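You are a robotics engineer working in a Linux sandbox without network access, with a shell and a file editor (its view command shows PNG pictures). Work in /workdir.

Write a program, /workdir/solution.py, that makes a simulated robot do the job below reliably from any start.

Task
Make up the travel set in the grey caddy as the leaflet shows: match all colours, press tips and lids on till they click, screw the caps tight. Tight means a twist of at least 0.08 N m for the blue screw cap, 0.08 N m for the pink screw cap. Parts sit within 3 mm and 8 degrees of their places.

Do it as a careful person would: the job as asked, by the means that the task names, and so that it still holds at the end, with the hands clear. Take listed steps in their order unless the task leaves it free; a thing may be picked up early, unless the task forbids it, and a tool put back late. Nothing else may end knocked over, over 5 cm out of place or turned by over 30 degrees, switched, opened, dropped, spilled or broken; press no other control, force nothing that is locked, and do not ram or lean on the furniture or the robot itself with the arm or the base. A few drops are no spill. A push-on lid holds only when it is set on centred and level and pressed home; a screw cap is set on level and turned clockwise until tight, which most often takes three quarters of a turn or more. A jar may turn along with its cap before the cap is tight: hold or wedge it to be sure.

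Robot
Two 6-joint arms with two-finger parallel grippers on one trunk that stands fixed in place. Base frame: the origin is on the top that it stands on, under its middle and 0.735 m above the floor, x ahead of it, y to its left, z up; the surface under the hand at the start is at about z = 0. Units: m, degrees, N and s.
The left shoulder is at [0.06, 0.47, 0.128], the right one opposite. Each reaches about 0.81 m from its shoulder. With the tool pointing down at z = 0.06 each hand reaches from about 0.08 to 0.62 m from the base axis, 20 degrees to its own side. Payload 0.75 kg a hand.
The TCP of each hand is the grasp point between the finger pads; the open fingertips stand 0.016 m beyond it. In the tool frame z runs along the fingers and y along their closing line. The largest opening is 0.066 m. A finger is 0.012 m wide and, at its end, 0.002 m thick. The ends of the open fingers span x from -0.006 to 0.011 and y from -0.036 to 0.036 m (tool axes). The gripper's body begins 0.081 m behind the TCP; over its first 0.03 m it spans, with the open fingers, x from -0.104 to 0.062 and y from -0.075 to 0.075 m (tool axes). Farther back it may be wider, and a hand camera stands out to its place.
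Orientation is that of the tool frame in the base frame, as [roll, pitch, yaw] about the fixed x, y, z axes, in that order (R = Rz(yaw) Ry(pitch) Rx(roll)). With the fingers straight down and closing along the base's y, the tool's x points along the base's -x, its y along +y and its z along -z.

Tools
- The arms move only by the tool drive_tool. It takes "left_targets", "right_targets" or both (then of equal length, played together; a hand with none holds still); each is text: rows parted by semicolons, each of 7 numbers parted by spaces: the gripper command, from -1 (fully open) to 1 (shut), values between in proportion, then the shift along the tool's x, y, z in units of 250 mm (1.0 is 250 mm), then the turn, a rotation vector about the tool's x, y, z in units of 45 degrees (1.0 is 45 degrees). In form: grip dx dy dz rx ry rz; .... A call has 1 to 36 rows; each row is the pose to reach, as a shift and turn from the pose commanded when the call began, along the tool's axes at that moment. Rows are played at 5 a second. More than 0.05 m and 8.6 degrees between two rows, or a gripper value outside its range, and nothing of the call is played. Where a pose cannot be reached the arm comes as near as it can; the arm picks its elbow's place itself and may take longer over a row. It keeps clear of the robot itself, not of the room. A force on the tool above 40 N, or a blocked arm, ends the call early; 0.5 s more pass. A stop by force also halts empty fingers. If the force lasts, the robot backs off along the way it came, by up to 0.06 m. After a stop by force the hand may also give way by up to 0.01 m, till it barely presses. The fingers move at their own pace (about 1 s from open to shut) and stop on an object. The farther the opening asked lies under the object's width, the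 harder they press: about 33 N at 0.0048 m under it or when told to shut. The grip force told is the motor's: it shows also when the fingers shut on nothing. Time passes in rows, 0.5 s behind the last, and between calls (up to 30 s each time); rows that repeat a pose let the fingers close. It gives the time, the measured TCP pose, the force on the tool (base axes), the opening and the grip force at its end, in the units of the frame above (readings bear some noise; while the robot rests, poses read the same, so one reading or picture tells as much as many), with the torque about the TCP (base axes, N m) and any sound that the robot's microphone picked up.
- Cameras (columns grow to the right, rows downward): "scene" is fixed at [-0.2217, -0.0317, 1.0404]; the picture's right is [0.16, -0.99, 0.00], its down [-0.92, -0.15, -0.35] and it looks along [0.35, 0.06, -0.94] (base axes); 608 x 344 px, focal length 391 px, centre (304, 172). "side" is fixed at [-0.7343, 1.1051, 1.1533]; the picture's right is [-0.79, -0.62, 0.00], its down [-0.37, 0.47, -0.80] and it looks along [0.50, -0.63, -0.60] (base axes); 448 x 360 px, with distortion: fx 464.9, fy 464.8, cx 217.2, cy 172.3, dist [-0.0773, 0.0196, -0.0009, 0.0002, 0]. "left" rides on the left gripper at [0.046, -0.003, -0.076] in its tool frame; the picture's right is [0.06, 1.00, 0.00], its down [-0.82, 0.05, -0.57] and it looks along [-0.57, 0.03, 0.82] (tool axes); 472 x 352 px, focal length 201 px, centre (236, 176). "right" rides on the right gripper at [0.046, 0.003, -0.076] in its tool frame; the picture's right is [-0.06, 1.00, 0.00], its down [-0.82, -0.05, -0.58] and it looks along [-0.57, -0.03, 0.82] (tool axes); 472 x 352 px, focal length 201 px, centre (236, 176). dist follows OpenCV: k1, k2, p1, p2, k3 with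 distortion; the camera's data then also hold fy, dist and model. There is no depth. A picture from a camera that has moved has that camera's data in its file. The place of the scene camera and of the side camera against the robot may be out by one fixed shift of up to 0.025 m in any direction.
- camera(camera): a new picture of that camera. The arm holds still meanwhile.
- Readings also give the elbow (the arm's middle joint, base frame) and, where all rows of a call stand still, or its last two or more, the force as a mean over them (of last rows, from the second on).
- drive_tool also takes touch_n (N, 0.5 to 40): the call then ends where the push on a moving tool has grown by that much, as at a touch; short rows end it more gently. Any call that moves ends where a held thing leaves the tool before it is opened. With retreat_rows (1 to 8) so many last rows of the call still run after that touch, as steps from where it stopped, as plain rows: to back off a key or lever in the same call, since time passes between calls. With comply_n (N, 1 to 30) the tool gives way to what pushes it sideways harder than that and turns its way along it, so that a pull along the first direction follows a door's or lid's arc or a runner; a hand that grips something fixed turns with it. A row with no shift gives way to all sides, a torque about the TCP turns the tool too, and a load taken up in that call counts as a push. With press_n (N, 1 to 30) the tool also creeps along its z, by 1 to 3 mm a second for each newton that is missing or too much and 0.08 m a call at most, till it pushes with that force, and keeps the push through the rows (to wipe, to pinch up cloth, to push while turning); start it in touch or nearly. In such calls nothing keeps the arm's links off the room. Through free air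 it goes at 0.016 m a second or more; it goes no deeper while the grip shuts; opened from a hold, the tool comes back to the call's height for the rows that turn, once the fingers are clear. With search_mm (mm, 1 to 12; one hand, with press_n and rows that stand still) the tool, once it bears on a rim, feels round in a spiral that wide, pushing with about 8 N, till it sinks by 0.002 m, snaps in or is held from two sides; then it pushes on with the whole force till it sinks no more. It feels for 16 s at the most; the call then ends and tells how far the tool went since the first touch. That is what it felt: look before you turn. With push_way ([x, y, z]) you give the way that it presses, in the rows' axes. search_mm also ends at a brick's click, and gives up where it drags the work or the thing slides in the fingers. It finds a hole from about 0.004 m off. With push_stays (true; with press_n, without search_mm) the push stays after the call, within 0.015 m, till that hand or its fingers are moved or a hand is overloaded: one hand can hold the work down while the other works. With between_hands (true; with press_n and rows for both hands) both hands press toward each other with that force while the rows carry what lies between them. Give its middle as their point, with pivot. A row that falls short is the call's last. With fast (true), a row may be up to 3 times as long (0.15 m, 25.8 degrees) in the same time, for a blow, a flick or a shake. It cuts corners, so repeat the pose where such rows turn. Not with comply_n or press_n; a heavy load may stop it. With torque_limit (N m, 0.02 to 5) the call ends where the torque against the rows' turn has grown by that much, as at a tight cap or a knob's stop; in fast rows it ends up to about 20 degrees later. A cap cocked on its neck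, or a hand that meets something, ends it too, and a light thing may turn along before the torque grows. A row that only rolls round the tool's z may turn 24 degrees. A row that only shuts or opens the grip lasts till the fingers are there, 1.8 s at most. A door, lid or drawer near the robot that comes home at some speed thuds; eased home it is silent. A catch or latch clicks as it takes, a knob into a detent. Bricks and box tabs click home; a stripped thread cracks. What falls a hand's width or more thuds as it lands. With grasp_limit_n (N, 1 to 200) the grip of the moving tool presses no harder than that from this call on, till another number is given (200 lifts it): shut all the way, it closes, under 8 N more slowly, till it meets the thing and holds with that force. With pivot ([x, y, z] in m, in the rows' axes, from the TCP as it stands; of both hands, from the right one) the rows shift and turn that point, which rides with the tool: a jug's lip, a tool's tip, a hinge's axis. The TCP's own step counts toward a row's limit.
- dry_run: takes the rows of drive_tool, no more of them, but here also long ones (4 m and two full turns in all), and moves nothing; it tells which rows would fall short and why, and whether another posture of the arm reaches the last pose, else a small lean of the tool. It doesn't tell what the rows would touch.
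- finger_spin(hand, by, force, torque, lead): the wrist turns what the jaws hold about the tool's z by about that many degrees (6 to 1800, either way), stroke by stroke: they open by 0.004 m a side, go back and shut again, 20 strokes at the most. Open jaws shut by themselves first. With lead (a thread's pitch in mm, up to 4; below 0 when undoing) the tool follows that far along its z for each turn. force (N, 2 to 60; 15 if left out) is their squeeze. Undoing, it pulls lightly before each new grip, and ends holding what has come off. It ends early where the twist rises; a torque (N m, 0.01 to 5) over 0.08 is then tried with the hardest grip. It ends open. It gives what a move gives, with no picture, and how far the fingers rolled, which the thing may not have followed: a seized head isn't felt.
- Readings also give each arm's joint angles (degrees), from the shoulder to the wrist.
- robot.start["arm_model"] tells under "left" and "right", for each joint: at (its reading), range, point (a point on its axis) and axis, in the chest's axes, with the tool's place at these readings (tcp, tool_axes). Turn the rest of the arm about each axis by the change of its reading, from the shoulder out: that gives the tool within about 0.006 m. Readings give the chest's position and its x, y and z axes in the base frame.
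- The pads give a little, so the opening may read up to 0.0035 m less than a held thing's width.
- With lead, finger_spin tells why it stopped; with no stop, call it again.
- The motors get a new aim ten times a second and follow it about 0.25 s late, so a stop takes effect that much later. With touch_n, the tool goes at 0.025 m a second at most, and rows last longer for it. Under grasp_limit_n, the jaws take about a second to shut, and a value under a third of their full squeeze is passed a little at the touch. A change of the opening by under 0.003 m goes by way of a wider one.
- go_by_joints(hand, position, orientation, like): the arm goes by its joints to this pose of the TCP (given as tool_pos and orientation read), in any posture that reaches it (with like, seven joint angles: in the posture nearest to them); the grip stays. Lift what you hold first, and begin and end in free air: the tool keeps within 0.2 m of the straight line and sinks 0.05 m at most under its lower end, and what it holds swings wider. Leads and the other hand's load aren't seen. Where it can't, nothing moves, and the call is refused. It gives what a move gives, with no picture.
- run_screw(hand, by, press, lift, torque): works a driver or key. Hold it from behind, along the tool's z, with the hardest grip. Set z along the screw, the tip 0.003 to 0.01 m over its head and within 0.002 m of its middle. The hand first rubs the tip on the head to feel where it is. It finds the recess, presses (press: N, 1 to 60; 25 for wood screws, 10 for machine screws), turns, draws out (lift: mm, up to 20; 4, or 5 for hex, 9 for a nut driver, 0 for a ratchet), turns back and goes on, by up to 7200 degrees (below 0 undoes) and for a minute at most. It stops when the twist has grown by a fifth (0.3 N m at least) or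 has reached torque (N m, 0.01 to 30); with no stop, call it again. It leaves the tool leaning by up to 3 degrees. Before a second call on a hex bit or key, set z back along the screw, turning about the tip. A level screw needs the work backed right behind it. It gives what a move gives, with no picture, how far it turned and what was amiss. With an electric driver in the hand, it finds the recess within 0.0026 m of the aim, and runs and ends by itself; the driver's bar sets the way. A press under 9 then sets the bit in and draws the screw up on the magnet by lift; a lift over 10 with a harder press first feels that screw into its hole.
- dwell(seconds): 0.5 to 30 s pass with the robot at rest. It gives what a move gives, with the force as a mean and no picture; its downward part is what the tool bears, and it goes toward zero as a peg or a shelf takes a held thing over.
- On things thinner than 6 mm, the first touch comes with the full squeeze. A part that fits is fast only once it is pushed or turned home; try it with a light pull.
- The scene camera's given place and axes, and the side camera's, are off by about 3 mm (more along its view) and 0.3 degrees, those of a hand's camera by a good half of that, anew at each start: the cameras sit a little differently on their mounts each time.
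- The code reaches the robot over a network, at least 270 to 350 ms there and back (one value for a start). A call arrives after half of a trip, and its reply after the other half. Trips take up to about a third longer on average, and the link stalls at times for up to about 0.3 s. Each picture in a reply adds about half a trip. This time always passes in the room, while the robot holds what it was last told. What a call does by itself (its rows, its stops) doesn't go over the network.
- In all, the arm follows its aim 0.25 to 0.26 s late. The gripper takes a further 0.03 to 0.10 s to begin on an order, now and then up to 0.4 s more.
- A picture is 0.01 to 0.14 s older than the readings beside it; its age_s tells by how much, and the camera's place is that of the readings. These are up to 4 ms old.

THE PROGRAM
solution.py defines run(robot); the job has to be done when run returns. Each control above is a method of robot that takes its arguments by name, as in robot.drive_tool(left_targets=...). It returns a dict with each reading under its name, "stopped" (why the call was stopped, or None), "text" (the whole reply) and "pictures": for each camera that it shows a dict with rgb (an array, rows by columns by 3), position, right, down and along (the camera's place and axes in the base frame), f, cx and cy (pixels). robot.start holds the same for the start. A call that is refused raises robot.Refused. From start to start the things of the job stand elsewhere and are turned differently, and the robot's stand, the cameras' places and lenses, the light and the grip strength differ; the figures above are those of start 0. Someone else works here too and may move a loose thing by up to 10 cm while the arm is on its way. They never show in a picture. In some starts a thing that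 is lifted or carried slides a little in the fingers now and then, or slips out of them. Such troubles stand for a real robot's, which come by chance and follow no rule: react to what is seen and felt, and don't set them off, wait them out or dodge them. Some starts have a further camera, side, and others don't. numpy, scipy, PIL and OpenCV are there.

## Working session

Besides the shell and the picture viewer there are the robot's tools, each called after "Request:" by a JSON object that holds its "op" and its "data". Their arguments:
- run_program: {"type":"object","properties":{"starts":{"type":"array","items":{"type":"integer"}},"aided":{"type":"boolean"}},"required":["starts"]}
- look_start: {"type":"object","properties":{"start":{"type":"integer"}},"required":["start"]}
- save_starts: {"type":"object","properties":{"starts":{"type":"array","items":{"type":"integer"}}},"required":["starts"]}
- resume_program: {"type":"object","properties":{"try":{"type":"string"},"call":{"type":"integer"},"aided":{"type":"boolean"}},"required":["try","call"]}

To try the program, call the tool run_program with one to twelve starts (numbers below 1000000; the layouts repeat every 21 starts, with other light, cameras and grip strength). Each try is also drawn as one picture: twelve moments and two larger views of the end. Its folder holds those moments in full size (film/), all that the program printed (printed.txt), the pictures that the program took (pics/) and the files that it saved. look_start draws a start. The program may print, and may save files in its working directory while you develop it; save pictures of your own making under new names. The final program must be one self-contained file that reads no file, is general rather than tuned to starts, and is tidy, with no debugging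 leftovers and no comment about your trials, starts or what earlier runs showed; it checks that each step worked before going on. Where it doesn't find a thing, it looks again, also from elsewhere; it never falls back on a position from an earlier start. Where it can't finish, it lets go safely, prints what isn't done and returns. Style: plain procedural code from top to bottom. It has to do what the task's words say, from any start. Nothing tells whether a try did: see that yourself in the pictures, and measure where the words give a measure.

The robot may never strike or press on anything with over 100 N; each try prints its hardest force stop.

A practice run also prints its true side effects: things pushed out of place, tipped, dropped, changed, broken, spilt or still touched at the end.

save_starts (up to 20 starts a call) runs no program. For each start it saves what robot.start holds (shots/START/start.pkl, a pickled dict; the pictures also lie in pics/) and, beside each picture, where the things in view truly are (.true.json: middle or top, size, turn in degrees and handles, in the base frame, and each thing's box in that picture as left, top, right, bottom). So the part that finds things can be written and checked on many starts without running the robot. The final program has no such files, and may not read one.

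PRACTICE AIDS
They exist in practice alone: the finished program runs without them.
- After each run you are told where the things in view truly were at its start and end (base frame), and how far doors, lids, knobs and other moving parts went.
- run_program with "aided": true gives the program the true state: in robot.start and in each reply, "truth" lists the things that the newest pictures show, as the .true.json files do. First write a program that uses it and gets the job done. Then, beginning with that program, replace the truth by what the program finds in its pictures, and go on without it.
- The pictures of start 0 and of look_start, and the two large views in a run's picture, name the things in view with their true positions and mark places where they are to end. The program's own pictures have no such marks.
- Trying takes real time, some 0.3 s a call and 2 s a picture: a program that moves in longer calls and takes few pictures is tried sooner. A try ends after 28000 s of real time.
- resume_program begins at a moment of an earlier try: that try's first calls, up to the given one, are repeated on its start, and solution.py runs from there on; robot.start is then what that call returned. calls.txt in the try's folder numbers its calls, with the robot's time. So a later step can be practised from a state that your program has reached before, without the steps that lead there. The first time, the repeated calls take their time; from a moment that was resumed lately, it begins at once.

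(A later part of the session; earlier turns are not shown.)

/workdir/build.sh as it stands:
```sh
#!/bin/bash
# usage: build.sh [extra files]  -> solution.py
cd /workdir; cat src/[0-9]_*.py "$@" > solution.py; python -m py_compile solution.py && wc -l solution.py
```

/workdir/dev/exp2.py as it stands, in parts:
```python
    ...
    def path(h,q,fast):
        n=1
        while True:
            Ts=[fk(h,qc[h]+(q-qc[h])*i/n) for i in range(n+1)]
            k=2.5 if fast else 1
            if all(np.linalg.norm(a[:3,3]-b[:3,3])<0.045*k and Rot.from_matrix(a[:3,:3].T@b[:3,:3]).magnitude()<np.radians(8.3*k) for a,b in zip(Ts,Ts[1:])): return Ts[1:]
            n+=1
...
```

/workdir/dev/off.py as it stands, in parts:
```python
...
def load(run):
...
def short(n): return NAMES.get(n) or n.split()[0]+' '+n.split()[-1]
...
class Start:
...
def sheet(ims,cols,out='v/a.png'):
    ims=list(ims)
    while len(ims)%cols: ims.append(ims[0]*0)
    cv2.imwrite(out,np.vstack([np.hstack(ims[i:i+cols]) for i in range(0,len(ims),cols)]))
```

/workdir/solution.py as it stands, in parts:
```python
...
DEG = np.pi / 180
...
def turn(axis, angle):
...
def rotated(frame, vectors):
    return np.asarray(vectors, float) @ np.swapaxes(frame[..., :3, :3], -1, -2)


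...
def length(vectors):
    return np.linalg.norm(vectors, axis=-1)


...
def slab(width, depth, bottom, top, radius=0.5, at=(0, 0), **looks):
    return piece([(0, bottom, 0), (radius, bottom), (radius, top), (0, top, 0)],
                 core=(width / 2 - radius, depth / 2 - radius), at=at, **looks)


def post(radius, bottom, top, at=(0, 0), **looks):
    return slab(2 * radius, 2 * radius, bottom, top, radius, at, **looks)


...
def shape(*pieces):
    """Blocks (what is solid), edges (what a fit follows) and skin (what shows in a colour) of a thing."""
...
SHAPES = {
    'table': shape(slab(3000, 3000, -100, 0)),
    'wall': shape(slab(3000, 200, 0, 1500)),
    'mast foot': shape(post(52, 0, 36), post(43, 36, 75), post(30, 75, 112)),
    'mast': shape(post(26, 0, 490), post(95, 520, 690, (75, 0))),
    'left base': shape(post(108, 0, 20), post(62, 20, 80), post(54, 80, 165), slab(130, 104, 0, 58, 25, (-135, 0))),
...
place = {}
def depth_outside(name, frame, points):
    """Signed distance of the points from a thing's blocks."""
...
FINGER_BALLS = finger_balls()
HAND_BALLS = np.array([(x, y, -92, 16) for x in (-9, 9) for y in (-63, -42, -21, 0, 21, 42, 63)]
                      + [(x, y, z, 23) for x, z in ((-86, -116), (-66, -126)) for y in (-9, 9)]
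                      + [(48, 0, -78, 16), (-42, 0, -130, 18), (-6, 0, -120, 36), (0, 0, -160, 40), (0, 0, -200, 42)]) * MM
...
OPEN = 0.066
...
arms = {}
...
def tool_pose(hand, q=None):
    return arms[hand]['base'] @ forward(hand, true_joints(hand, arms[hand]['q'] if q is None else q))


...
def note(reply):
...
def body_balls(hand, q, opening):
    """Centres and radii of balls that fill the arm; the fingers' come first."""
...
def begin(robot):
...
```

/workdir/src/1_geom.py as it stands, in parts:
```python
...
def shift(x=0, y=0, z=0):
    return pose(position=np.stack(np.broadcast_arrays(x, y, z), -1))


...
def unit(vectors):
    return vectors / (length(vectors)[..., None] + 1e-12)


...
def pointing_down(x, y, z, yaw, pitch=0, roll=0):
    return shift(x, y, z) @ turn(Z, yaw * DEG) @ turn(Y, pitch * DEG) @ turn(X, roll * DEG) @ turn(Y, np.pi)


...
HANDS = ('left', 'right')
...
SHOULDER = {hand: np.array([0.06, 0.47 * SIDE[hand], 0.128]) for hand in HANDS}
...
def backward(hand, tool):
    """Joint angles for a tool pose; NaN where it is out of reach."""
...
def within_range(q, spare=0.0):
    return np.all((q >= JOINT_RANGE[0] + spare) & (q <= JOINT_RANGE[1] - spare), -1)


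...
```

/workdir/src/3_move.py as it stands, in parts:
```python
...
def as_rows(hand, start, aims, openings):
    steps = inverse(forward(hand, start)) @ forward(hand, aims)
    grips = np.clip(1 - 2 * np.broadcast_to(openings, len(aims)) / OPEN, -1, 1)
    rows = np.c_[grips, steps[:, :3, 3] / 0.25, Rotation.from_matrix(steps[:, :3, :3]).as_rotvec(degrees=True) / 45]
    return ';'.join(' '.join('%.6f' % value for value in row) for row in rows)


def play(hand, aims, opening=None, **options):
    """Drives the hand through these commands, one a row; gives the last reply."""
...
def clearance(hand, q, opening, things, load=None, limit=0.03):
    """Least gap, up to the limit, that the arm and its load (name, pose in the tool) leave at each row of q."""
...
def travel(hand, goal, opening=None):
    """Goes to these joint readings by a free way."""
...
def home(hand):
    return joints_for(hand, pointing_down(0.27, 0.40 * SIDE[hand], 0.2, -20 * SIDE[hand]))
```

Request:
{"op": "run_program", "data": {"starts": [0,5,10,17], "aided": true}}

```text
start 0: the program ran to its end; ended at 211 s after 129 calls; force stops 0; side effects: none; picture: runs/007_start0/film.png
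truly, at the start (base frame, m): travel caddy middle [0.13, -0.046, 0.014], turned -90.0 degrees; blue dropper bottle middle [0.154, 0.168, 0.041], turned -92.0 degrees; pink dropper bottle middle [0.218, 0.138, 0.041], turned -52.0 degrees; flat lens case middle [0.088, -0.326, 0.017], turned -17.0 degrees; pocket mirror middle [0.206, -0.245, 0.037], turned -90.0 degrees; lens applicator middle [0.191, 0.175, 0.038], turned -83.0 degrees; blue screw cap middle [0.242, -0.016, 0.016], turned 165.0 degrees; pink dropper tip middle [0.233, 0.184, 0.012], turned 163.0 degrees; pink screw cap middle [0.226, 0.383, 0.016], turned 120.0 degrees; white press lid middle [0.153, -0.167, 0.014], turned -132.0 degrees; green press lid middle [-0.004, -0.104, 0.006], turned 149.0 degrees; travel set leaflet middle [0.391, -0.043, 0.133], turned -85.0 degrees; first travel set parts board middle [0.126, 0.167, 0.01], turned -83.0 degrees; second travel set parts board middle [0.14, -0.245, 0.011], turned -90.0 degrees
truly, at the end (base frame, m): travel caddy middle [0.13, -0.046, 0.014], turned -90.0 degrees; blue dropper bottle middle [0.159, 0.166, 0.041], turned -92.0 degrees; pink dropper bottle middle [0.28, 0.002, 0.013], turned 137.0 degrees; flat lens case middle [0.088, -0.326, 0.017], turned -17.0 degrees; pocket mirror middle [0.206, -0.245, 0.037], turned -90.0 degrees; lens applicator middle [0.196, 0.173, 0.038], turned -85.0 degrees; blue screw cap middle [0.242, -0.016, 0.016], turned 165.0 degrees; pink dropper tip middle [0.255, 0.163, 0.007], turned -18.0 degrees; pink screw cap middle [0.226, 0.383, 0.016], turned 120.0 degrees; white press lid middle [0.153, -0.167, 0.014], turned -132.0 degrees; green press lid middle [-0.004, -0.104, 0.006], turned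 149.0 degrees; first travel set parts board middle [0.132, 0.166, 0.01], turned -84.0 degrees; second travel set parts board middle [0.14, -0.245, 0.011], turned -90.0 degrees; travel set leaflet middle [0.414, -0.113, 0.133], turned -84.0 degrees

start 5: the program ran to its end; ended at 245 s after 132 calls; force stops 0; side effects: none; picture: runs/007_start5/film.png
truly, at the start (base frame, m): travel caddy middle [0.15, -0.051, 0.014], turned -90.0 degrees; blue dropper bottle middle [-0.055, 0.095, 0.033], turned 166.0 degrees; pink dropper bottle middle [0.094, 0.333, 0.033], turned -19.0 degrees; flat lens case middle [0.165, -0.343, 0.015], turned -28.0 degrees; pocket mirror middle [0.215, -0.249, 0.037], turned -89.0 degrees; lens applicator middle [0.205, 0.175, 0.038], turned -90.0 degrees; blue dropper tip middle [0.235, 0.042, 0.006], turned 9.0 degrees; blue screw cap middle [0.184, 0.056, 0.011], turned -179.0 degrees; pink dropper tip middle [0.239, 0.145, 0.02], turned -19.0 degrees; pink screw cap middle [0.22, 0.238, 0.024], turned -142.0 degrees; white press lid middle [0.246, -0.025, 0.006], turned 162.0 degrees; green press lid middle [-0.052, -0.241, 0.006], turned -61.0 degrees; travel set leaflet middle [0.391, -0.017, 0.133], turned -93.0 degrees; first travel set parts board middle [0.14, 0.175, 0.01], turned -90.0 degrees; second travel set parts board middle [0.149, -0.249, 0.011], turned -89.0 degrees
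truly, at the end (base frame, m): travel caddy middle [0.15, -0.051, 0.014], turned -90.0 degrees; blue dropper bottle middle [-0.055, 0.095, 0.033], turned 166.0 degrees; pink dropper bottle middle [0.094, 0.333, 0.033], turned -19.0 degrees; flat lens case middle [0.165, -0.343, 0.015], turned -28.0 degrees; pocket mirror middle [0.215, -0.249, 0.037], turned -89.0 degrees; lens applicator middle [0.205, 0.175, 0.038], turned -90.0 degrees; blue dropper tip middle [0.235, 0.042, 0.006], turned 9.0 degrees; blue screw cap middle [0.184, 0.056, 0.011], turned -179.0 degrees; pink dropper tip middle [0.239, 0.145, 0.02], turned -19.0 degrees; pink screw cap middle [0.22, 0.238, 0.024], turned -142.0 degrees; white press lid middle [0.246, -0.025, 0.006], turned 162.0 degrees; green press lid middle [-0.046, -0.318, 0.006], turned -59.0 degrees; second travel set parts board middle [0.149, -0.249, 0.011], turned -89.0 degrees; first travel set parts board middle [0.14, 0.175, 0.01], turned -90.0 degrees; travel set leaflet middle [0.391, -0.017, 0.133], turned -93.0 degrees

start 10: the program ran to its end; ended at 242 s after 135 calls; force stops 0; side effects: none; picture: runs/007_start10/film.png
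truly, at the start (base frame, m): travel caddy middle [0.12, 0.022, 0.014], turned -84.0 degrees; blue dropper bottle middle [0.072, 0.167, 0.021], turned 164.0 degrees; pink dropper bottle middle [0.217, 0.033, 0.033], turned -74.0 degrees; flat lens case middle [0.077, -0.125, 0.019], turned 127.0 degrees; pocket mirror middle [0.206, -0.195, 0.037], turned -90.0 degrees; lens applicator middle [0.205, 0.225, 0.038], turned -90.0 degrees; blue dropper tip middle [0.003, 0.2, 0.012], turned 31.0 degrees; blue screw cap middle [0.268, 0.246, 0.011], turned 88.0 degrees; pink dropper tip middle [0.225, 0.343, 0.012], turned -47.0 degrees; pink screw cap middle [0.011, 0.243, 0.011], turned 82.0 degrees; white press lid middle [0.049, -0.331, 0.006], turned 42.0 degrees; green press lid middle [0.189, -0.278, 0.014], turned 76.0 degrees; first travel set parts board middle [0.14, 0.225, 0.01], turned -90.0 degrees; travel set leaflet middle [0.392, 0.043, 0.133], turned -92.0 degrees; second travel set parts board middle [0.14, -0.195, 0.011], turned -90.0 degrees
truly, at the end (base frame, m): travel caddy middle [0.12, 0.022, 0.014], turned -84.0 degrees; blue dropper bottle middle [0.079, 0.175, 0.021], turned -175.0 degrees; pink dropper bottle middle [0.217, 0.033, 0.033], turned -74.0 degrees; flat lens case middle [0.077, -0.125, 0.019], turned 127.0 degrees; pocket mirror middle [0.206, -0.195, 0.037], turned -90.0 degrees; lens applicator middle [0.205, 0.225, 0.038], turned -90.0 degrees; blue dropper tip middle [0.003, 0.2, 0.012], turned 31.0 degrees; blue screw cap middle [0.268, 0.246, 0.011], turned 88.0 degrees; pink dropper tip middle [0.155, 0.373, 0.007], turned -144.0 degrees; pink screw cap middle [0.011, 0.243, 0.011], turned 82.0 degrees; white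 press lid middle [0.049, -0.331, 0.006], turned 42.0 degrees; green press lid middle [0.189, -0.278, 0.014], turned 76.0 degrees; first travel set parts board middle [0.14, 0.225, 0.01], turned -90.0 degrees; second travel set parts board middle [0.14, -0.195, 0.011], turned -90.0 degrees; travel set leaflet middle [0.392, 0.043, 0.133], turned -92.0 degrees

start 17: the program ran to its end; ended at 226 s after 129 calls; force stops 0; side effects: none; picture: runs/007_start17/film.png
truly, at the start (base frame, m): travel caddy middle [0.151, -0.042, 0.014], turned -90.0 degrees; blue dropper bottle middle [-0.009, 0.279, 0.013], turned -75.0 degrees; pink dropper bottle middle [0.226, 0.389, 0.033], turned 116.0 degrees; flat lens case middle [0.021, -0.156, 0.013], turned 122.0 degrees; pocket mirror middle [0.206, -0.245, 0.037], turned -90.0 degrees; lens applicator middle [0.205, 0.175, 0.038], turned -90.0 degrees; blue dropper tip middle [0.18, 0.059, 0.006], turned 117.0 degrees; blue screw cap middle [0.031, 0.317, 0.016], turned 159.0 degrees; pink dropper tip middle [0.142, 0.32, 0.012], turned -63.0 degrees; pink screw cap middle [0.002, 0.166, 0.016], turned -119.0 degrees; white press lid middle [0.094, -0.338, 0.011], turned -166.0 degrees; green press lid middle [0.204, -0.303, 0.014], turned -62.0 degrees; travel set leaflet middle [0.387, 0.016, 0.133], turned -89.0 degrees; first travel set parts board middle [0.14, 0.175, 0.01], turned -90.0 degrees; second travel set parts board middle [0.14, -0.245, 0.011], turned -90.0 degrees
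truly, at the end (base frame, m): travel caddy middle [0.151, -0.042, 0.014], turned -90.0 degrees; blue dropper bottle middle [-0.009, 0.279, 0.013], turned -75.0 degrees; pink dropper bottle middle [0.226, 0.389, 0.033], turned 116.0 degrees; flat lens case middle [0.021, -0.156, 0.013], turned 122.0 degrees; pocket mirror middle [0.206, -0.245, 0.037], turned -90.0 degrees; lens applicator middle [0.205, 0.175, 0.038], turned -90.0 degrees; blue dropper tip middle [0.18, 0.059, 0.006], turned 117.0 degrees; blue screw cap middle [0.031, 0.317, 0.016], turned 159.0 degrees; pink dropper tip middle [0.142, 0.32, 0.012], turned -63.0 degrees; pink screw cap middle [0.002, 0.166, 0.016], turned -119.0 degrees; white press lid middle [0.094, -0.338, 0.011], turned -166.0 degrees; green press lid middle [0.204, -0.303, 0.014], turned -62.0 degrees; second travel set parts board middle [0.14, -0.245, 0.011], turned -90.0 degrees
```

```bash
cd /workdir && cat > t21.py <<'E'
import sys;sys.path.insert(0,'dev')
from off import *
for run in sys.argv[1:]:
    log,ref=pickle.load(open('runs/'+run+'/log.pkl','rb'))
    last={}
    print(run)
    for i,(n,k,r) in enumerate(log):
        for t in r.get('truth') or []:
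            s=short(t['name']);c=np.array(t['centre'])
            if s in last and (np.linalg.norm(c-last[s][0])>0.0015): print('  ',s,'between calls',last[s][1],i,'t',r.get('t'),last[s][0]*1000,c*1000,t['tilt'])
            last[s]=(c,i)
E
python t21.py 007_start0 007_start5 007_start10; cat runs/007_start0/dbg.txt | cut -c1-200 | head -30
```

```text
007_start0
   blue bottle between calls 64 65 t 106.7 [154. 168.  41.] [159. 166.  41.] 0
   pink bottle between calls 64 65 t 106.7 [218. 138.  41.] [281.  97.  17.] 95
   applicator between calls 64 65 t 106.7 [191. 175.  38.] [196. 173.  38.] 0
   left board between calls 64 65 t 106.7 [126. 167.  10.] [132. 166.  10.] 0
   leaflet between calls 64 65 t 106.7 [391. -43. 133.] [403. -65. 133.] 0
   pink bottle between calls 65 66 t 107.9 [281.  97.  17.] [283.  98.  16.] 90
   pink bottle between calls 70 71 t 115.7 [283.  98.  16.] [280.   2.  13.] 90
   leaflet between calls 70 71 t 115.7 [403. -66. 133.] [ 414. -113.  133.] 0
   pink tip between calls 51 79 t None [233. 184.  12.] [255. 163.   7.] 105
007_start5
   green lid between calls 104 105 t 196.4 [ -52. -241.    6.] [ -46. -318.    6.] 0
007_start10
   blue bottle between calls 40 41 t 63.8 [ 72. 167.  21.] [ 79. 175.  21.] 90
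   pink tip between calls 61 62 t 100.9 [225. 343.  12.] [159. 371.   7.] 104
   pink tip between calls 62 63 t 102.2 [159. 371.   7.] [155. 373.   7.] 105
[37 58] LOOK blue bottle
[40 64] LOOK blue bottle
[43 68] LOOK blue bottle
[46 73] LOOK pink bottle
[49 78] LOOK pink bottle
[52 83] LOOK pink bottle
[55 90] LOOK blue tip
[58 96] LOOK blue tip
[59 98]    > drive_tool left hand out of reach, approached as far as the arm can: row 3 (row 3: the arm would meet the robot's body; short by 0.033 m and 13.0 degrees)
[61 99] LOOK blue tip
[62 102]    > drive_tool left hand out of reach, approached as far as the arm can: row 1 (row 1: the arm would meet the robot's body; short by 0.034 m and 14.0 degrees)
[64 103] LOOK pink tip
[65 107]    > drive_tool left hand out of reach, approached as far as the arm can: row 10 (row 10: joint 6 at its end (1 is at the shoulder); short by 0.014 m and 8.0 degrees)
[67 108] LOOK pink tip
[68 110]    > drive_tool left hand out of reach, approached as far as the arm can: row 1 (row 1: joint 6 at its end (1 is at the shoulder); short by 0.012 m and 17.0 degrees)
[70 111] LOOK pink tip
[73 117] LOOK pink cap
[74 119]    > drive_tool left hand out of reach, approached as far as the arm can: row 4 (row 4: joint 5 at its end (1 is at the shoulder); short by 0.006 m and 5.0 degrees)
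[76 120] LOOK pink cap
[77 123]    > drive_tool left hand out of reach, approached as far as the arm can: row 4 (row 4: joint 5 at its end (1 is at the shoulder); short by 0.006 m and 10.0 degrees)
[79 124] LOOK pink cap
[80 126]    > drive_tool left hand out of reach, approached as far as the arm can: row 1 (row 1: joint 5 at its end (1 is at the shoulder); short by 0.017 m and 16.0 degrees)
[82 127] LOOK applicator
[83 129]    > drive_tool left hand out of reach, approached as far as the arm can: row 1 (row 1: joint 5 at its end (1 is at the shoulder); short by 0.018 m and 10.0 degrees)
[85 130] LOOK applicator
[86 132]    > drive_tool left hand out of reach, approached as far as the arm can: row 1 (row 1: joint 5 at its end (1 is at the shoulder); short by 0.007 m and 7.0 degrees)
[88 133] LOOK applicator
[89 135]    > drive_tool left hand out of reach, approached as far as the arm can: row 1 (row 1: joint 5 at its end (1 is at the shoulder); short by 0.034 m and 15.0 degrees)
[92 145] LOOK blue cap
[92 145] blue cap there is no free way for the right arm
```

View /workdir/runs/007_start0/film.png

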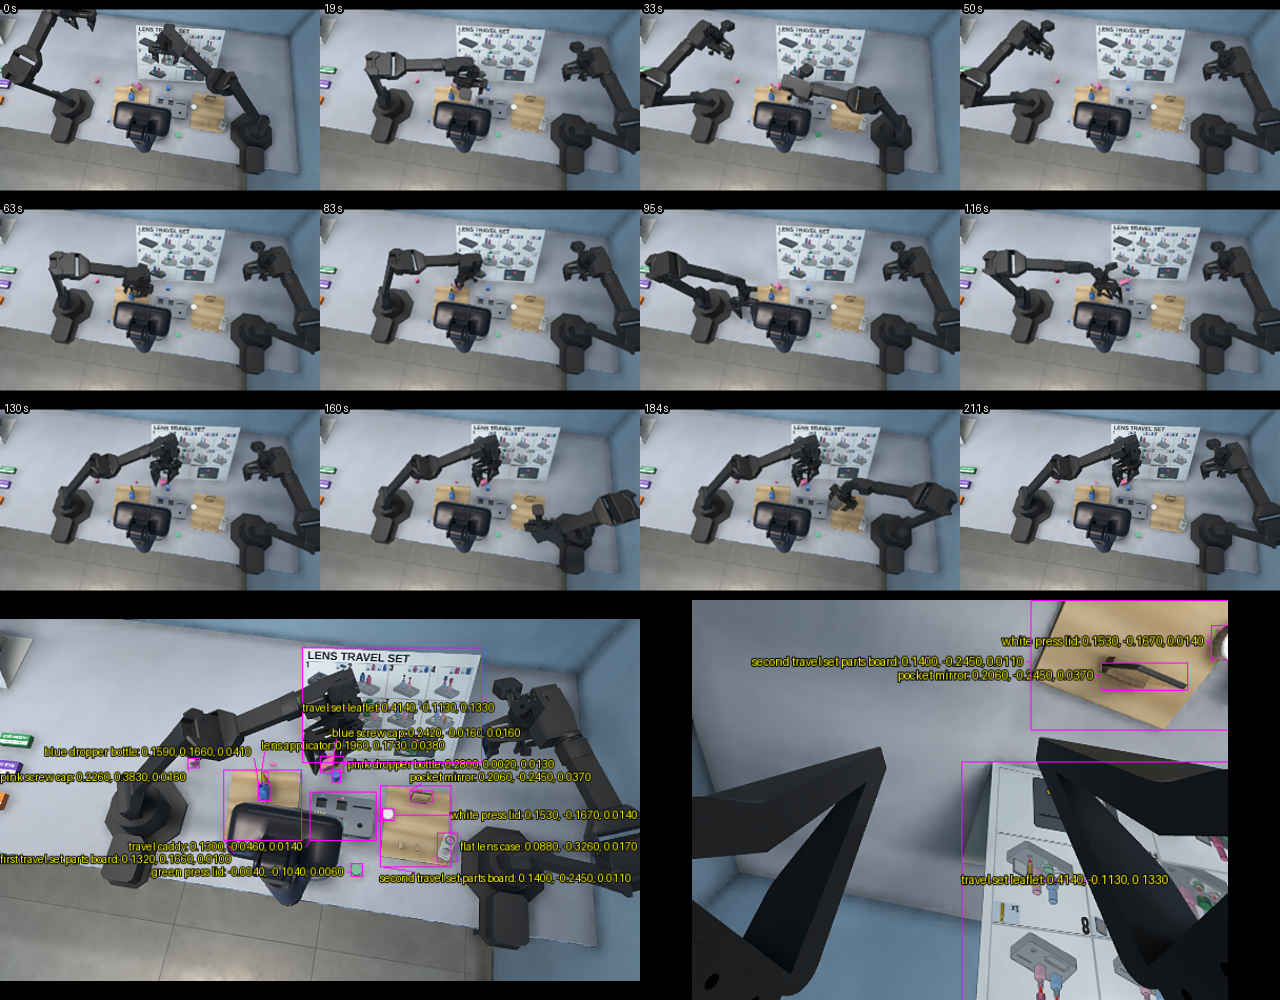

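```bash
cd /workdir && grep -h "robot's body" runs/007_*/dbg.txt | cut -c1-220; cat > t22.py <<'E'
import sys;sys.path.insert(0,'dev')
from off import *
import solution as S
from solution import *
for run in sys.argv[1:]:
    log,ref=pickle.load(open('runs/'+run+'/log.pkl','rb'))
    S.begin(Start(log))
    for i,(n,k,r) in enumerate(log):
        if n=='drive_tool' and "robot's body" in r['text']:
            S.note(r);hand='left' if 'left_targets' in k else 'right'
            c,rad=body_balls(hand,arms[hand]['q'],OPEN)
            out=[]
            for t in('mast','mast foot',hand+' base'):
                d=(depth_outside(t,place[t],c)-rad)[:-13 if 'base' in t else None];j=d.argmin();out.append((t,round(d[j]*1000),j-2*len(FINGER_BALLS)))
            print(run,i,hand,arms[hand]['q']/DEG,tool_pose(hand)[:3,3],out,r['stopped'],[l for l in r['text'].split('\n') if 'reach' in l][0][-75:])
E
python t22.py 007_start0 007_start5 007_start10 007_start17; python - <<'E'
import pickle
log,ref=pickle.load(open('/workdir/runs/007_start0/log.pkl','rb'))
print({k:v for k,v in log[59][2].items() if k not in('truth',)})
E
```

```text
[59 98]    > drive_tool left hand out of reach, approached as far as the arm can: row 3 (row 3: the arm would meet the robot's body; short by 0.033 m and 13.0 degrees)
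[62 102]    > drive_tool left hand out of reach, approached as far as the arm can: row 1 (row 1: the arm would meet the robot's body; short by 0.034 m and 14.0 degrees)
[96 154]    > drive_tool right hand out of reach, approached as far as the arm can: row 6 (row 6: the arm would meet the robot's body; short by 0.005 m and 3.0 degrees)
[44 72]    > drive_tool left hand out of reach, approached as far as the arm can: row 15 (row 15: the arm would meet the robot's body; short by 0.005 m and 0.0 degrees)
[50 82]    > drive_tool left hand out of reach, approached as far as the arm can: row 13 (row 13: the arm would meet the robot's body; short by 0.01 m and 0.0 degrees)
[65 114]    > drive_tool left hand out of reach, approached as far as the arm can: row 4 (row 4: the arm would meet the robot's body; short by 0.002 m and 6.0 degrees)
[68 117]    > drive_tool left hand out of reach, approached as far as the arm can: row 1 (row 1: the arm would meet the robot's body; short by 0.016 m and 16.0 degrees)
[71 120]    > drive_tool left hand out of reach, approached as far as the arm can: row 1 (row 1: the arm would meet the robot's body; short by 0.024 m and 15.0 degrees)
[44 74]    > drive_tool left hand out of reach, approached as far as the arm can: row 15 (row 15: the arm would meet the robot's body; short by 0.012 m and 0.0 degrees)
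[99 186]    > drive_tool right hand out of reach, approached as far as the arm can: row 16 (row 16: the arm would meet the robot's body; short by 0.004 m and 2.0 degrees)
007_start0 59 left [ 82.18 -23.37 146.02  18.91  74.03  53.21] [0.02 0.33 0.08] [('mast', 208, np.int64(0)), ('mast foot', 205, np.int64(0)), ('left base', 33, np.int64(13))] None  3: the arm would meet the robot's body; short by 0.033 m and 13.0 degrees)
007_start0 62 left [ 82.22 -23.51 145.88  18.85  74.17  53.27] [0.02 0.33 0.08] [('mast', 208, np.int64(0)), ('mast foot', 205, np.int64(0)), ('left base', 34, np.int64(13))] None  1: the arm would meet the robot's body; short by 0.034 m and 14.0 degrees)
007_start0 96 right [103.16  -9.31 143.33 -16.53  71.29 -38.96] [ 0.08 -0.32  0.05] [('mast', 186, np.int64(22)), ('mast foot', 174, np.int64(14)), ('right base', 23, np.int64(-74))] None w 6: the arm would meet the robot's body; short by 0.005 m and 3.0 degrees)
007_start5 44 left [ 70.92 -26.29 149.74   6.03  61.31 -66.5 ] [0.09 0.32 0.06] [('mast', 206, np.int64(15)), ('mast foot', 207, np.int64(15)), ('left base', 31, np.int64(-33))] None  15: the arm would meet the robot's body; short by 0.012 m and 0.0 degrees)
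007_start5 99 right [ 25.76 -18.43 148.14  20.33  61.1   62.28] [ 0.18 -0.34  0.05] [('mast', 329, np.int64(18)), ('mast foot', 316, np.int64(-51)), ('right base', 35, np.int64(-36))] None  16: the arm would meet the robot's body; short by 0.004 m and 2.0 degrees)
007_start17 44 left [-16.87 -16.29 159.94  54.83  55.53 -94.82] [0.23 0.38 0.04] [('mast', 358, np.int64(32)), ('mast foot', 358, np.int64(-33)), ('left base', 44, np.int64(18))] None  15: the arm would meet the robot's body; short by 0.005 m and 0.0 degrees)
007_start17 50 left [ 58.41 -24.92 156.77 -43.66  54.08 123.33] [0.24 0.39 0.06] [('mast', 313, np.int64(22)), ('mast foot', 315, np.int64(22)), ('left base', 36, np.int64(13))] None w 13: the arm would meet the robot's body; short by 0.01 m and 0.0 degrees)
007_start17 65 left [ 80.76 -40.08 158.89 -18.5   48.46 -16.5 ] [0.13 0.32 0.06] [('mast', 226, np.int64(14)), ('mast foot', 225, np.int64(14)), ('left base', 39, np.int64(7))] None w 4: the arm would meet the robot's body; short by 0.002 m and 6.0 degrees)
007_start17 68 left [ 80.65 -40.21 159.04 -18.44  48.32 -16.6 ] [0.13 0.32 0.06] [('mast', 227, np.int64(14)), ('mast foot', 226, np.int64(14)), ('left base', 39, np.int64(7))] None  1: the arm would meet the robot's body; short by 0.016 m and 16.0 degrees)
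007_start17 71 left [ 80.69 -40.62 159.27 -18.55  48.18 -16.44] [0.13 0.32 0.06] [('mast', 228, np.int64(14)), ('mast foot', 227, np.int64(14)), ('left base', 38, np.int64(7))] None  1: the arm would meet the robot's body; short by 0.024 m and 15.0 degrees)
{'stopped': None, 'text': "t: 97.8\nleft_tool_pos: [0.0169, 0.3263, 0.0825]\nleft_orientation: [175.2, -23.4, 160.0]\nleft_ft_force: [-0.2, 0.0, -1.8]\nleft_torque: [-0.06, 0.02, -0.02]\nleft_grip_width: 0.066\nleft_finger_force: 0.0\nleft_joint angles: [82.2, -23.4, 0.0, 146.0, 18.9, 74.1, 53.2]\nleft_elbow: [0.0509, 0.5339, 0.4271]\nleft hand out of reach, approached as far as the arm can: row 3 (row 3: the arm would meet the robot's body; short by 0.033 m and 13.0 degrees)\nright_tool_pos: [0.2703, -0.4017, 0.199]\nright_orientation: [-180.0, -0.4, -160.5]\nright_ft_force: [0.3, 1.2, -0.2]\nright_torque: [0.0, 0.0, 0.01]\nright_grip_width: 0.066\nright_finger_force: 0.1\nright_joint angles: [18.0, -25.7, 0.0, 120.6, 0.0, 85.5, -1.5]\nright_elbow: [-0.013, -0.4942, 0.4241]\nleft joints allow a turn about the tool's z of: [0.0, 0.0]\nchest position: [0.0001, 0.0002, 0.128]\nchest axes: [[1.0, 0.0, 0.0], [0.0, 1.0, 0.0], [0.0, 0.0, 1.0]]", 't': 97.8, 'left_tool_pos': [0.0169, 0.3263, 0.0825], 'left_orientation': [175.2, -23.4, 160.0], 'left_ft_force': [-0.2, 0.0, -1.8], 'left_torque': [-0.06, 0.02, -0.02], 'left_grip_width': 0.066, 'left_finger_force': 0.0, 'left_joint angles': [82.2, -23.4, 0.0, 146.0, 18.9, 74.1, 53.2], 'left_elbow': [0.0509, 0.5339, 0.4271], 'left hand out of reach, approached as far as the arm can': "row 3 (row 3: the arm would meet the robot's body; short by 0.033 m and 13.0 degrees)", 'right_tool_pos': [0.2703, -0.4017, 0.199], 'right_orientation': [-180.0, -0.4, -160.5], 'right_ft_force': [0.3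, 1.2, -0.2], 'right_torque': [0.0, 0.0, 0.01], 'right_grip_width': 0.066, 'right_finger_force': 0.1, 'right_joint angles': [18.0, -25.7, 0.0, 120.6, 0.0, 85.5, -1.5], 'right_elbow': [-0.013, -0.4942, 0.4241], "left joints allow a turn about the tool's z of": [0.0, 0.0], 'chest position': [0.0001, 0.0002, 0.128], 'chest axes': [[1.0, 0.0, 0.0], [0.0, 1.0, 0.0], [0.0, 0.0, 1.0]], 'pictures': {}}
```

```bash
cd /workdir && cat > dev/x_body.py <<'E'

def experiment(robot):
    import re,zlib
    begin(robot)
    hand='right'
    for h in HANDS: travel(h,home(h),OPEN)
    seed=int(abs(robot.start['left_tool_pos'][0]*1e4+robot.start['right_tool_pos'][1]*1e5))
    rng=np.random.default_rng(seed);data=[]
    t0=_time.time()
    for opening in (OPEN,0.03):
      play(hand,[arms[hand]['aim']]*5,opening)
      n=0
      while n<330:
        kind=rng.choice(['base','base','mast'])
        c=SHOULDER[hand]*[1,1,0] if kind=='base' else np.zeros(3)
        a=rng.uniform(-10,140)*DEG if kind=='base' else rng.uniform(-140,60)*DEG
        r=rng.uniform(0.07,0.16) if kind=='base' else rng.uniform(0.03,0.11)
        tilt=rng.uniform(0,50);ta=rng.uniform(0,7)
        T=pointing_down(c[0]+r*np.cos(a),c[1]+r*np.sin(a),rng.uniform(0.005,0.08),rng.uniform(-180,180),tilt*np.cos(ta),tilt*np.sin(ta))
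        a+=rng.normal(0,0.3);d=unit(np.array([np.cos(a),np.sin(a),rng.uniform(0,1)]))*0.13
        qs=backward(hand,shift(*(d[:,None]*np.linspace(1,0,14)))@T)
        ok=within_range(qs,1*DEG)
        if not ok[:6].all(): continue
        qs=qs[:np.argmin(ok) if not ok.all() else 14]
        body={k:place[k] for k in('mast','mast foot','right base')}
        cl=clearance(hand,qs,opening,body,limit=0.06)
        if cl[0]<0.03 or cl[-1]>0.012: continue
        q0=arms[hand]['aim']
        pre=q0+(qs[0]-q0)*np.linspace(0,1,9)[1:-1,None]
        if clearance(hand,pre,opening,body,limit=0.06).min()<0.03: continue
        rep=robot.dry_run(right_targets=as_rows(hand,q0,np.vstack([pre,qs]),opening))
        data.append((opening,kind,qs,len(pre),[l for l in rep['text'].split('\n')]));n+=1
    _pickle.dump(data,open('body.pkl','wb'))
E
./build.sh dev/rec.py dev/x_body.py
```

```text
912 solution.py
```

Request:
{"op": "run_program", "data": {"starts": [1,2]}}

```text
start 1: the program ran to its end; ended at 235 s after 666 calls; force stops 0; side effects: none; picture: runs/008_start1/film.png
truly, at the start (base frame, m): travel caddy middle [0.14, -0.04, 0.014], turned -90.0 degrees; blue dropper bottle middle [0.23, 0.122, 0.041], turned 160.0 degrees; pink dropper bottle middle [-0.036, 0.183, 0.033], turned -28.0 degrees; flat lens case middle [0.023, -0.208, 0.012], turned -138.0 degrees; pocket mirror middle [0.214, -0.271, 0.037], turned -79.0 degrees; lens applicator middle [0.205, 0.175, 0.038], turned -90.0 degrees; blue dropper tip middle [0.168, 0.222, 0.02], turned -150.0 degrees; blue screw cap middle [0.173, 0.102, 0.024], turned 53.0 degrees; pink dropper tip middle [0.05, 0.331, 0.012], turned 135.0 degrees; pink screw cap middle [0.211, 0.254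, 0.024], turned -35.0 degrees; white press lid middle [-0.004, -0.35, 0.006], turned 178.0 degrees; green press lid middle [0.237, 0.002, 0.006], turned 152.0 degrees; travel set leaflet middle [0.382, -0.03, 0.133], turned -91.0 degrees; first travel set parts board middle [0.14, 0.175, 0.01], turned -90.0 degrees; second travel set parts board middle [0.149, -0.284, 0.011], turned -79.0 degrees
truly, at the end (base frame, m): travel caddy middle [0.14, -0.04, 0.014], turned -90.0 degrees; blue dropper bottle middle [0.23, 0.122, 0.041], turned 160.0 degrees; pink dropper bottle middle [-0.036, 0.183, 0.033], turned -28.0 degrees; flat lens case middle [0.023, -0.208, 0.012], turned -138.0 degrees; pocket mirror middle [0.214, -0.271, 0.037], turned -79.0 degrees; lens applicator middle [0.205, 0.175, 0.038], turned -90.0 degrees; blue dropper tip middle [0.168, 0.222, 0.02], turned -150.0 degrees; blue screw cap middle [0.173, 0.102, 0.024], turned 53.0 degrees; pink dropper tip middle [0.05, 0.331, 0.012], turned 135.0 degrees; pink screw cap middle [0.211, 0.254, 0.024], turned -35.0 degrees; white press lid middle [-0.004, -0.35, 0.006], turned 178.0 degrees; green press lid middle [0.237, 0.002, 0.006], turned 152.0 degrees; second travel set parts board middle [0.149, -0.284, 0.011], turned -79.0 degrees; first travel set parts board middle [0.14, 0.175, 0.01], turned -90.0 degrees; travel set leaflet middle [0.382, -0.03, 0.133], turned -91.0 degrees

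start 2: the program ran to its end; ended at 267 s after 666 calls; force stops 0; side effects: none; picture: runs/008_start2/film.png
truly, at the start (base frame, m): travel caddy middle [0.137, -0.044, 0.014], turned -84.0 degrees; blue dropper bottle middle [0.137, 0.098, 0.041], turned 47.0 degrees; pink dropper bottle middle [0.043, 0.226, 0.041], turned 75.0 degrees; flat lens case middle [0.256, -0.341, 0.009], turned -110.0 degrees; pocket mirror middle [0.206, -0.245, 0.037], turned -90.0 degrees; lens applicator middle [0.205, 0.175, 0.038], turned -90.0 degrees; blue dropper tip middle [0.23, -0.038, 0.012], turned -80.0 degrees; blue screw cap middle [0.223, 0.237, 0.024], turned 46.0 degrees; pink dropper tip middle [0.231, -0.083, 0.012], turned -170.0 degrees; pink screw cap middle [0.118, 0.209, 0.024], turned 149.0 degrees; white press lid middle [-0.011, -0.106, 0.006], turned -77.0 degrees; green press lid middle [-0.031, -0.173, 0.006], turned 129.0 degrees; travel set leaflet middle [0.359, -0.035, 0.133], turned -90.0 degrees; first travel set parts board middle [0.14, 0.175, 0.01], turned -90.0 degrees; second travel set parts board middle [0.14, -0.245, 0.011], turned -90.0 degrees
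truly, at the end (base frame, m): travel caddy middle [0.137, -0.044, 0.014], turned -84.0 degrees; blue dropper bottle middle [0.137, 0.098, 0.041], turned 47.0 degrees; pink dropper bottle middle [0.043, 0.226, 0.041], turned 75.0 degrees; flat lens case middle [0.256, -0.341, 0.009], turned -110.0 degrees; pocket mirror middle [0.206, -0.245, 0.037], turned -90.0 degrees; lens applicator middle [0.205, 0.175, 0.038], turned -90.0 degrees; blue dropper tip middle [0.23, -0.038, 0.012], turned -80.0 degrees; blue screw cap middle [0.223, 0.237, 0.024], turned 46.0 degrees; pink dropper tip middle [0.231, -0.083, 0.012], turned -170.0 degrees; pink screw cap middle [0.118, 0.209, 0.024], turned 149.0 degrees; white press lid middle [-0.011, -0.106, 0.006], turned -77.0 degrees; green press lid middle [-0.031, -0.173, 0.006], turned 129.0 degrees; second travel set parts board middle [0.14, -0.245, 0.011], turned -90.0 degrees; first travel set parts board middle [0.14, 0.175, 0.01], turned -90.0 degrees; travel set leaflet middle [0.359, -0.035, 0.133], turned -90.0 degrees
```

```bash
cd /workdir && cat > t23.py <<'E'
import sys,re;sys.path.insert(0,'dev')
from off import *
import solution as S
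from solution import *
log,ref=pickle.load(open('runs/008_start1/log.pkl','rb'));S.begin(Start(log))
D=pickle.load(open('runs/008_start1/body.pkl','rb'))+pickle.load(open('runs/008_start2/body.pkl','rb'))
for d in D[:3]: print([l[:330] for l in d[4]])
out=[]
for op,kind,qs,n,tx in D:
    t=' '.join(tx);m=re.findall(r'row (\d+) \(([^;]*); short by ([\d.]+) m and ([\d.]+) deg',t) or re.findall(r'row (\d+): ([^;]*); short by ([\d.]+) m and ([\d.]+) deg',t)
    if not m: out.append((op,kind,qs[-1],None));continue
    r,why,dm,da=m[0];r=int(r)-1-n
    if r<1 or 'body' not in why: continue
    f=1-float(dm)/0.01
    out.append((op,kind,qs[r-1]+(qs[r]-qs[r-1])*np.clip(f,0,1),float(dm)))
print(len(out),sum(o[3] is None for o in out))
pickle.dump(out,open('v/body.pkl','wb'))
E
python t23.py
```

```text
["right hand would fall short: row 18, 19, 20, 21 (row 18: the arm would meet the robot's body; short by 0.012 m and 0.0 degrees; no clear posture reaches the last pose from here)"]
['every row is in reach']
["right hand would fall short: row 14, 15, 16, 17, 18, 19, 20, 21 (row 14: the arm would meet the robot's body; short by 0.003 m and 0.0 degrees; no clear posture reaches the last pose from here)"]
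1141 100
```

```bash
cd /workdir && cat > t24.py <<'E'
import sys,re;sys.path.insert(0,'dev')
from off import *
import solution as S
from solution import *
log,ref=pickle.load(open('runs/008_start1/log.pkl','rb'));S.begin(Start(log))
O=pickle.load(open('v/body.pkl','rb'));hand='right';nf=2*len(FINGER_BALLS)
im=np.full((900,1500,3),255,np.uint8)
for kind,x0 in(('base',0),('mast',750)):
  for op in(0.066,0.03):
    o=[a for a in O if a[1]==kind and a[0]==op and a[3] is not None and a[3]<0.016]
    q=np.array([a[2] for a in o]);c,rad=body_balls(hand,q,op);c=c[:,:nf+len(HAND_BALLS)];rad=rad[:c.shape[1]]
    th=('right base',) if kind=='base' else('mast','mast foot')
    d=np.min([depth_outside(t,place[t],c)-rad for t in th],0);j=d.argmin(1);m=d.min(1)*1000
    print(kind,op,len(o),np.percentile(m,[0,5,25,50,75,95,100]))
    for nm,sel in(('finger',j<nf),('rail',(j>=nf)&(j<nf+14)),('rest',j>=nf+14)): 
        if sel.any():print('   ',nm,sel.sum(),np.percentile(m[sel],[0,5,25,50,75,95,100]))
    for i in range(len(o)):
        p=c[i,j[i]]-(SHOULDER[hand]*[1,1,0] if kind=='base' else 0);r=length(p[:2])-rad[j[i]]
        col=(255,0,0) if j[i]<nf else (0,160,0) if j[i]<nf+14 else (0,0,255)
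        cv2.circle(im,(int(x0+r*3000),int(880-p[2]*3000)),3,col,-1 if op>0.05 else 1)
  for k in range(0,300,20): cv2.line(im,(x0,880-k*3),(x0+700,880-k*3),(200,200,200));cv2.line(im,(x0+k*3,0),(x0+k*3,880),(200,200,200)) if k<240 else 0
free=[a for a in O if a[3] is None];print('free',np.percentile([clearance(hand,a[2],a[0],{k:place[k] for k in('mast','mast foot','right base')})[0]*1000 for a in free],[0,25,50,75,100]),sum(a[1]=='mast' for a in free))
cv2.imwrite('v/a.png',cv2.resize(im,None,fx=0.7,fy=0.7,interpolation=cv2.INTER_AREA))
E
python t24.py
```

```text
base 0.066 407 [-27.9   -4.32  15.93  25.22  34.05  43.9   54.76]
    finger 192 [-9.89  8.8  21.29 29.2  36.39 46.76 54.76]
    rail 126 [-17.68  -3.83  17.26  24.23  33.91  42.05  51.21]
    rest 89 [-27.9  -12.73   1.75  14.83  26.07  37.59  43.99]
base 0.03 409 [-29.05  -6.1    9.64  19.71  29.69  46.17  54.06]
    finger 146 [-7.57  2.42 16.54 25.72 35.21 49.97 52.96]
    rail 154 [-19.51  -6.51   7.99  18.24  26.51  44.6   54.06]
    rest 109 [-29.05 -12.34   4.2   14.51  24.63  35.65  48.58]
mast 0.066 119 [-29.66 -20.13  -8.59  -3.32   1.72   7.    11.55]
    finger 53 [-8.52 -7.91 -2.48  2.59  5.18  9.83 11.55]
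    rail 27 [-12.02 -11.26  -8.79  -6.23  -1.69   0.95   3.64]
    rest 39 [-29.66 -24.18 -17.46  -9.58  -4.81  -1.82  -0.46]
mast 0.03 106 [-32.02 -15.99  -9.11  -5.08  -2.38   5.6    9.85]
    finger 29 [-9.12 -7.09 -3.82  1.12  4.53  7.88  9.85]
    rail 36 [-12.54 -12.03  -9.59  -7.04  -4.33  -2.48   2.77]
    rest 41 [-32.02 -19.52 -12.56  -5.94  -2.8    0.29   5.49]
free [-19.01  -2.16   2.66   6.96  11.81] 66
```

View /workdir/v/a.png

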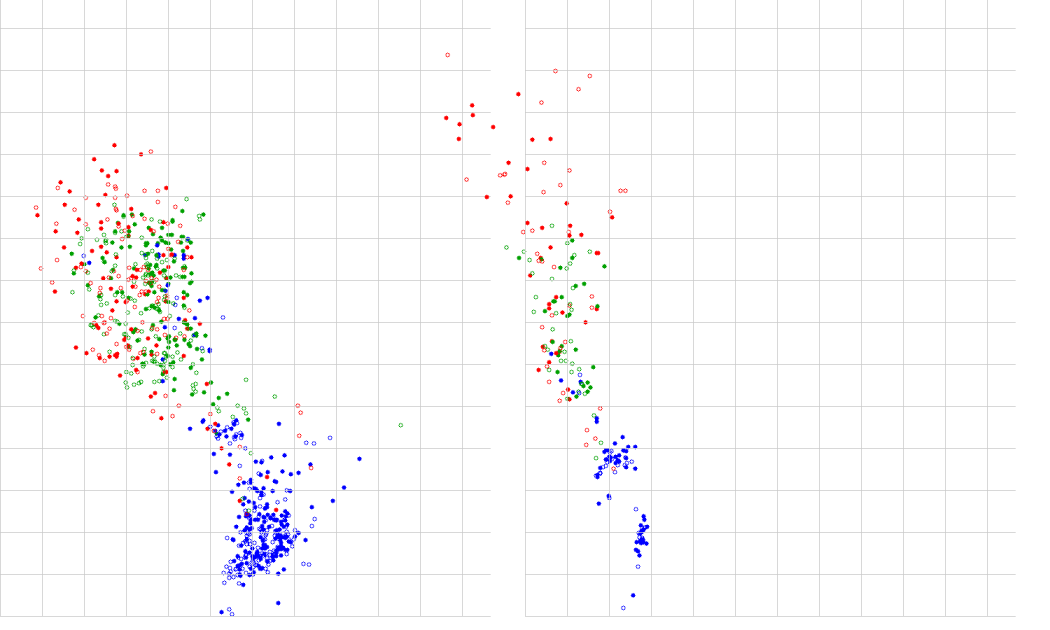

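```bash
cd /workdir && cat > t25.py <<'E'
import sys,re;sys.path.insert(0,'dev')
from off import *
import solution as S
from solution import *
log,ref=pickle.load(open('runs/008_start1/log.pkl','rb'));S.begin(Start(log))
O=pickle.load(open('v/body.pkl','rb'));hand='right';nf=2*len(FINGER_BALLS)
ims=[]
o=[a for a in O if a[1]=='base' and a[3] is not None and a[3]<0.016]
for rot in(0,1):
  for z in(0.012,0.04,0.07,0.1,0.13):
    im=np.full((300,300,3),255,np.uint8)
    for a in o:
        c,rad=body_balls(hand,a[2],a[0]);c=c[:nf+len(HAND_BALLS)]-SHOULDER[hand]*[1,1,0];rad=rad[:len(c)]
        if rot:c=rotated(turn(Z,-a[2][0]),c)
        for p,r in zip(c,rad):
            if abs(p[2]-z)<max(r,0.006): cv2.circle(im,(int(100+p[0]*1000),int(200-p[1]*1000)) if not rot else (int(80+p[0]*1000),int(150-p[1]*1000)),int(1000*np.sqrt(max(r*r-(p[2]-z)**2,0))),(0,0,0),-1)
    ce=(100,200) if not rot else (80,150)
    for r in(50,100,150):cv2.circle(im,ce,r,(0,0,255))
    im[0]=im[:,0]=128;ims.append(im)
sheet(ims,5)
E
python t25.py
```

```text
(no output)
```

View /workdir/v/a.png

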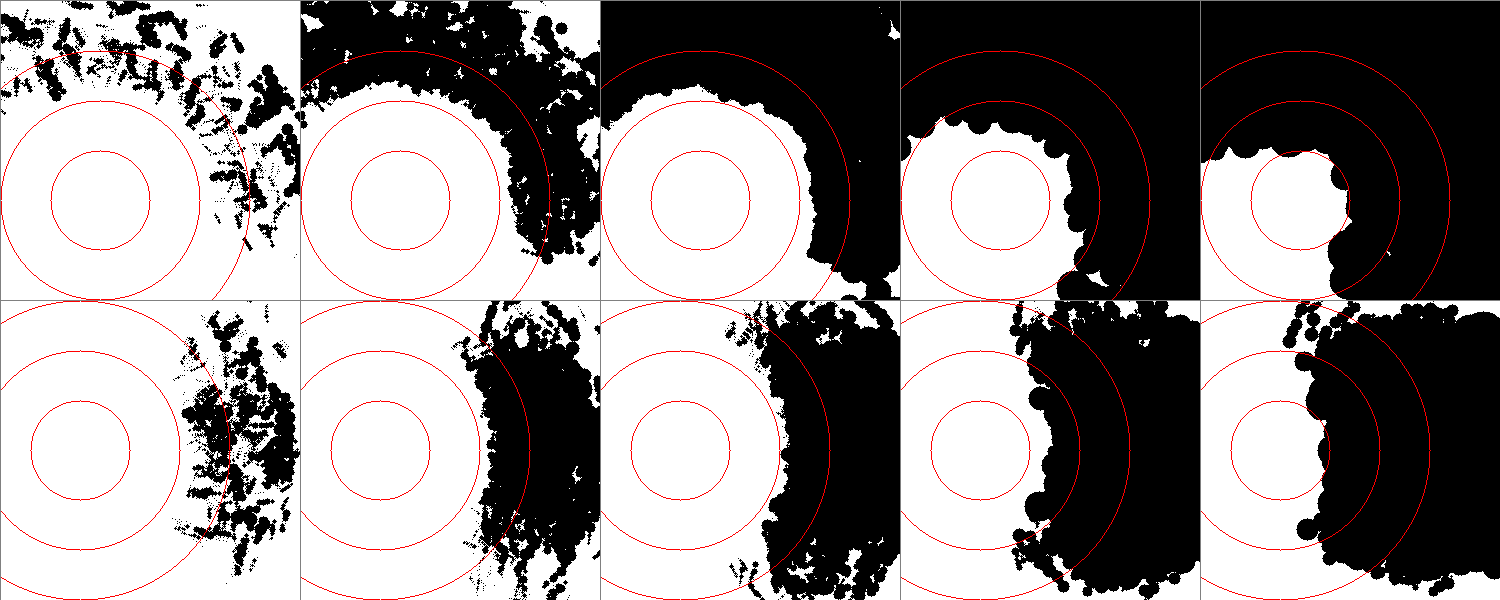

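```bash
cd /workdir && cat > t26.py <<'E'
import sys,re;sys.path.insert(0,'dev')
from off import *
import solution as S
from solution import *
log,ref=pickle.load(open('runs/008_start1/log.pkl','rb'));S.begin(Start(log))
O=pickle.load(open('v/body.pkl','rb'));hand='right';nf=2*len(FINGER_BALLS)
o=[a for a in O if a[1]=='base' and a[3] is not None and a[3]<0.016]
B=[body_balls(hand,a[2],a[0]) for a in o];c=np.array([b[0][:nf+len(HAND_BALLS)] for b in B]);rad=B[0][1][:c.shape[1]]
def dd(p):
    SHAPES['t']=shape(slab(2*p[0],2*p[1],0,p[3],p[2],(p[4],0)),post(p[5],p[3],p[6]))
    return (depth_outside('t',place['right base'],c)-rad)*1000
r=least_squares(lambda p:dd(p).min(1),[118,118,100,82,0,55,165],loss='soft_l1',f_scale=3,diff_step=1e-3);print(r.x)
d=dd(r.x);m=d.min(1);j=d.argmin(1)
for nm,sel in[('finger',j<nf),('rail',(j>=nf)&(j<nf+14))]+[(k,j==nf+k) for k in range(14,23)]: 
    if sel.any():print('   ',nm,sel.sum(),np.percentile(m[sel],[0,5,25,50,75,95,100]))
for i in np.argsort(-m)[:12]:print(m[i].round(1),j[i]-nf,o[i][0],o[i][2]/DEG,(c[i,j[i]]-SHOULDER[hand]*[1,1,0])*1000)
E
python t26.py
```

```text
[115.55 108.95  96.94  85.06  -2.92  50.24 143.26]
    finger 692 [-11.52  -7.01  -2.74  -0.11   2.69   6.72  33.75]
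    rail 49 [-6.93 -6.09 -2.74  1.8   5.2  10.76 12.  ]
    14 15 [-11.67 -11.08  -3.84  -1.64   2.52   3.86   5.14]
    15 11 [-5.65 -5.51 -2.1   3.03  5.22 11.14 11.32]
    18 49 [-14.04 -10.58  -5.97  -2.46   0.04   5.42  12.8 ]
33.7 -21 0.03 [159.87  -6.84 137.57 -20.17  81.63  41.21] [-100.41  120.12   88.14]
24.0 -63 0.03 [154.21  -1.22 139.47 -19.41  77.77  38.29] [-103.35  104.34   37.81]
22.9 -47 0.03 [142.56  -0.67 139.73 -14.52  69.9  -19.9 ] [-100.94  110.27   58.29]
22.6 -1 0.03 [156.37  -0.44 145.63 -33.45  65.4   94.55] [-100.03  111.78   68.4 ]
21.2 -12 0.066 [135.21 -28.25 148.47   2.4   59.27 150.91] [-129.4    72.26   92.72]
18.0 -38 0.03 [150.02 -41.18 160.77 -32.4   42.58 159.31] [-95.99  90.29 115.1 ]
16.8 -39 0.066 [138.35  -6.52 142.93  -0.17  58.04 -48.55] [-116.7    87.04   78.01]
16.6 -36 0.066 [122.2    3.3  135.37  13.78  81.06 121.2 ] [-122.11   67.19   59.59]
15.0 -33 0.066 [147.59   2.88 135.22  -6.    72.56  98.41] [-109.86   82.61   33.31]
13.9 -1 0.03 [150.43  -5.59 144.1  -22.27  68.04  78.61] [-96.04 103.84  86.78]
13.9 -71 0.066 [107.62 -32.73 145.44  13.63  79.63 -78.42] [-75.55  67.3  100.1 ]
12.8 18 0.03 [ 22.22 -64.44 162.79  45.9   84.06 -38.07] [-15.66  68.4  164.06]
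```

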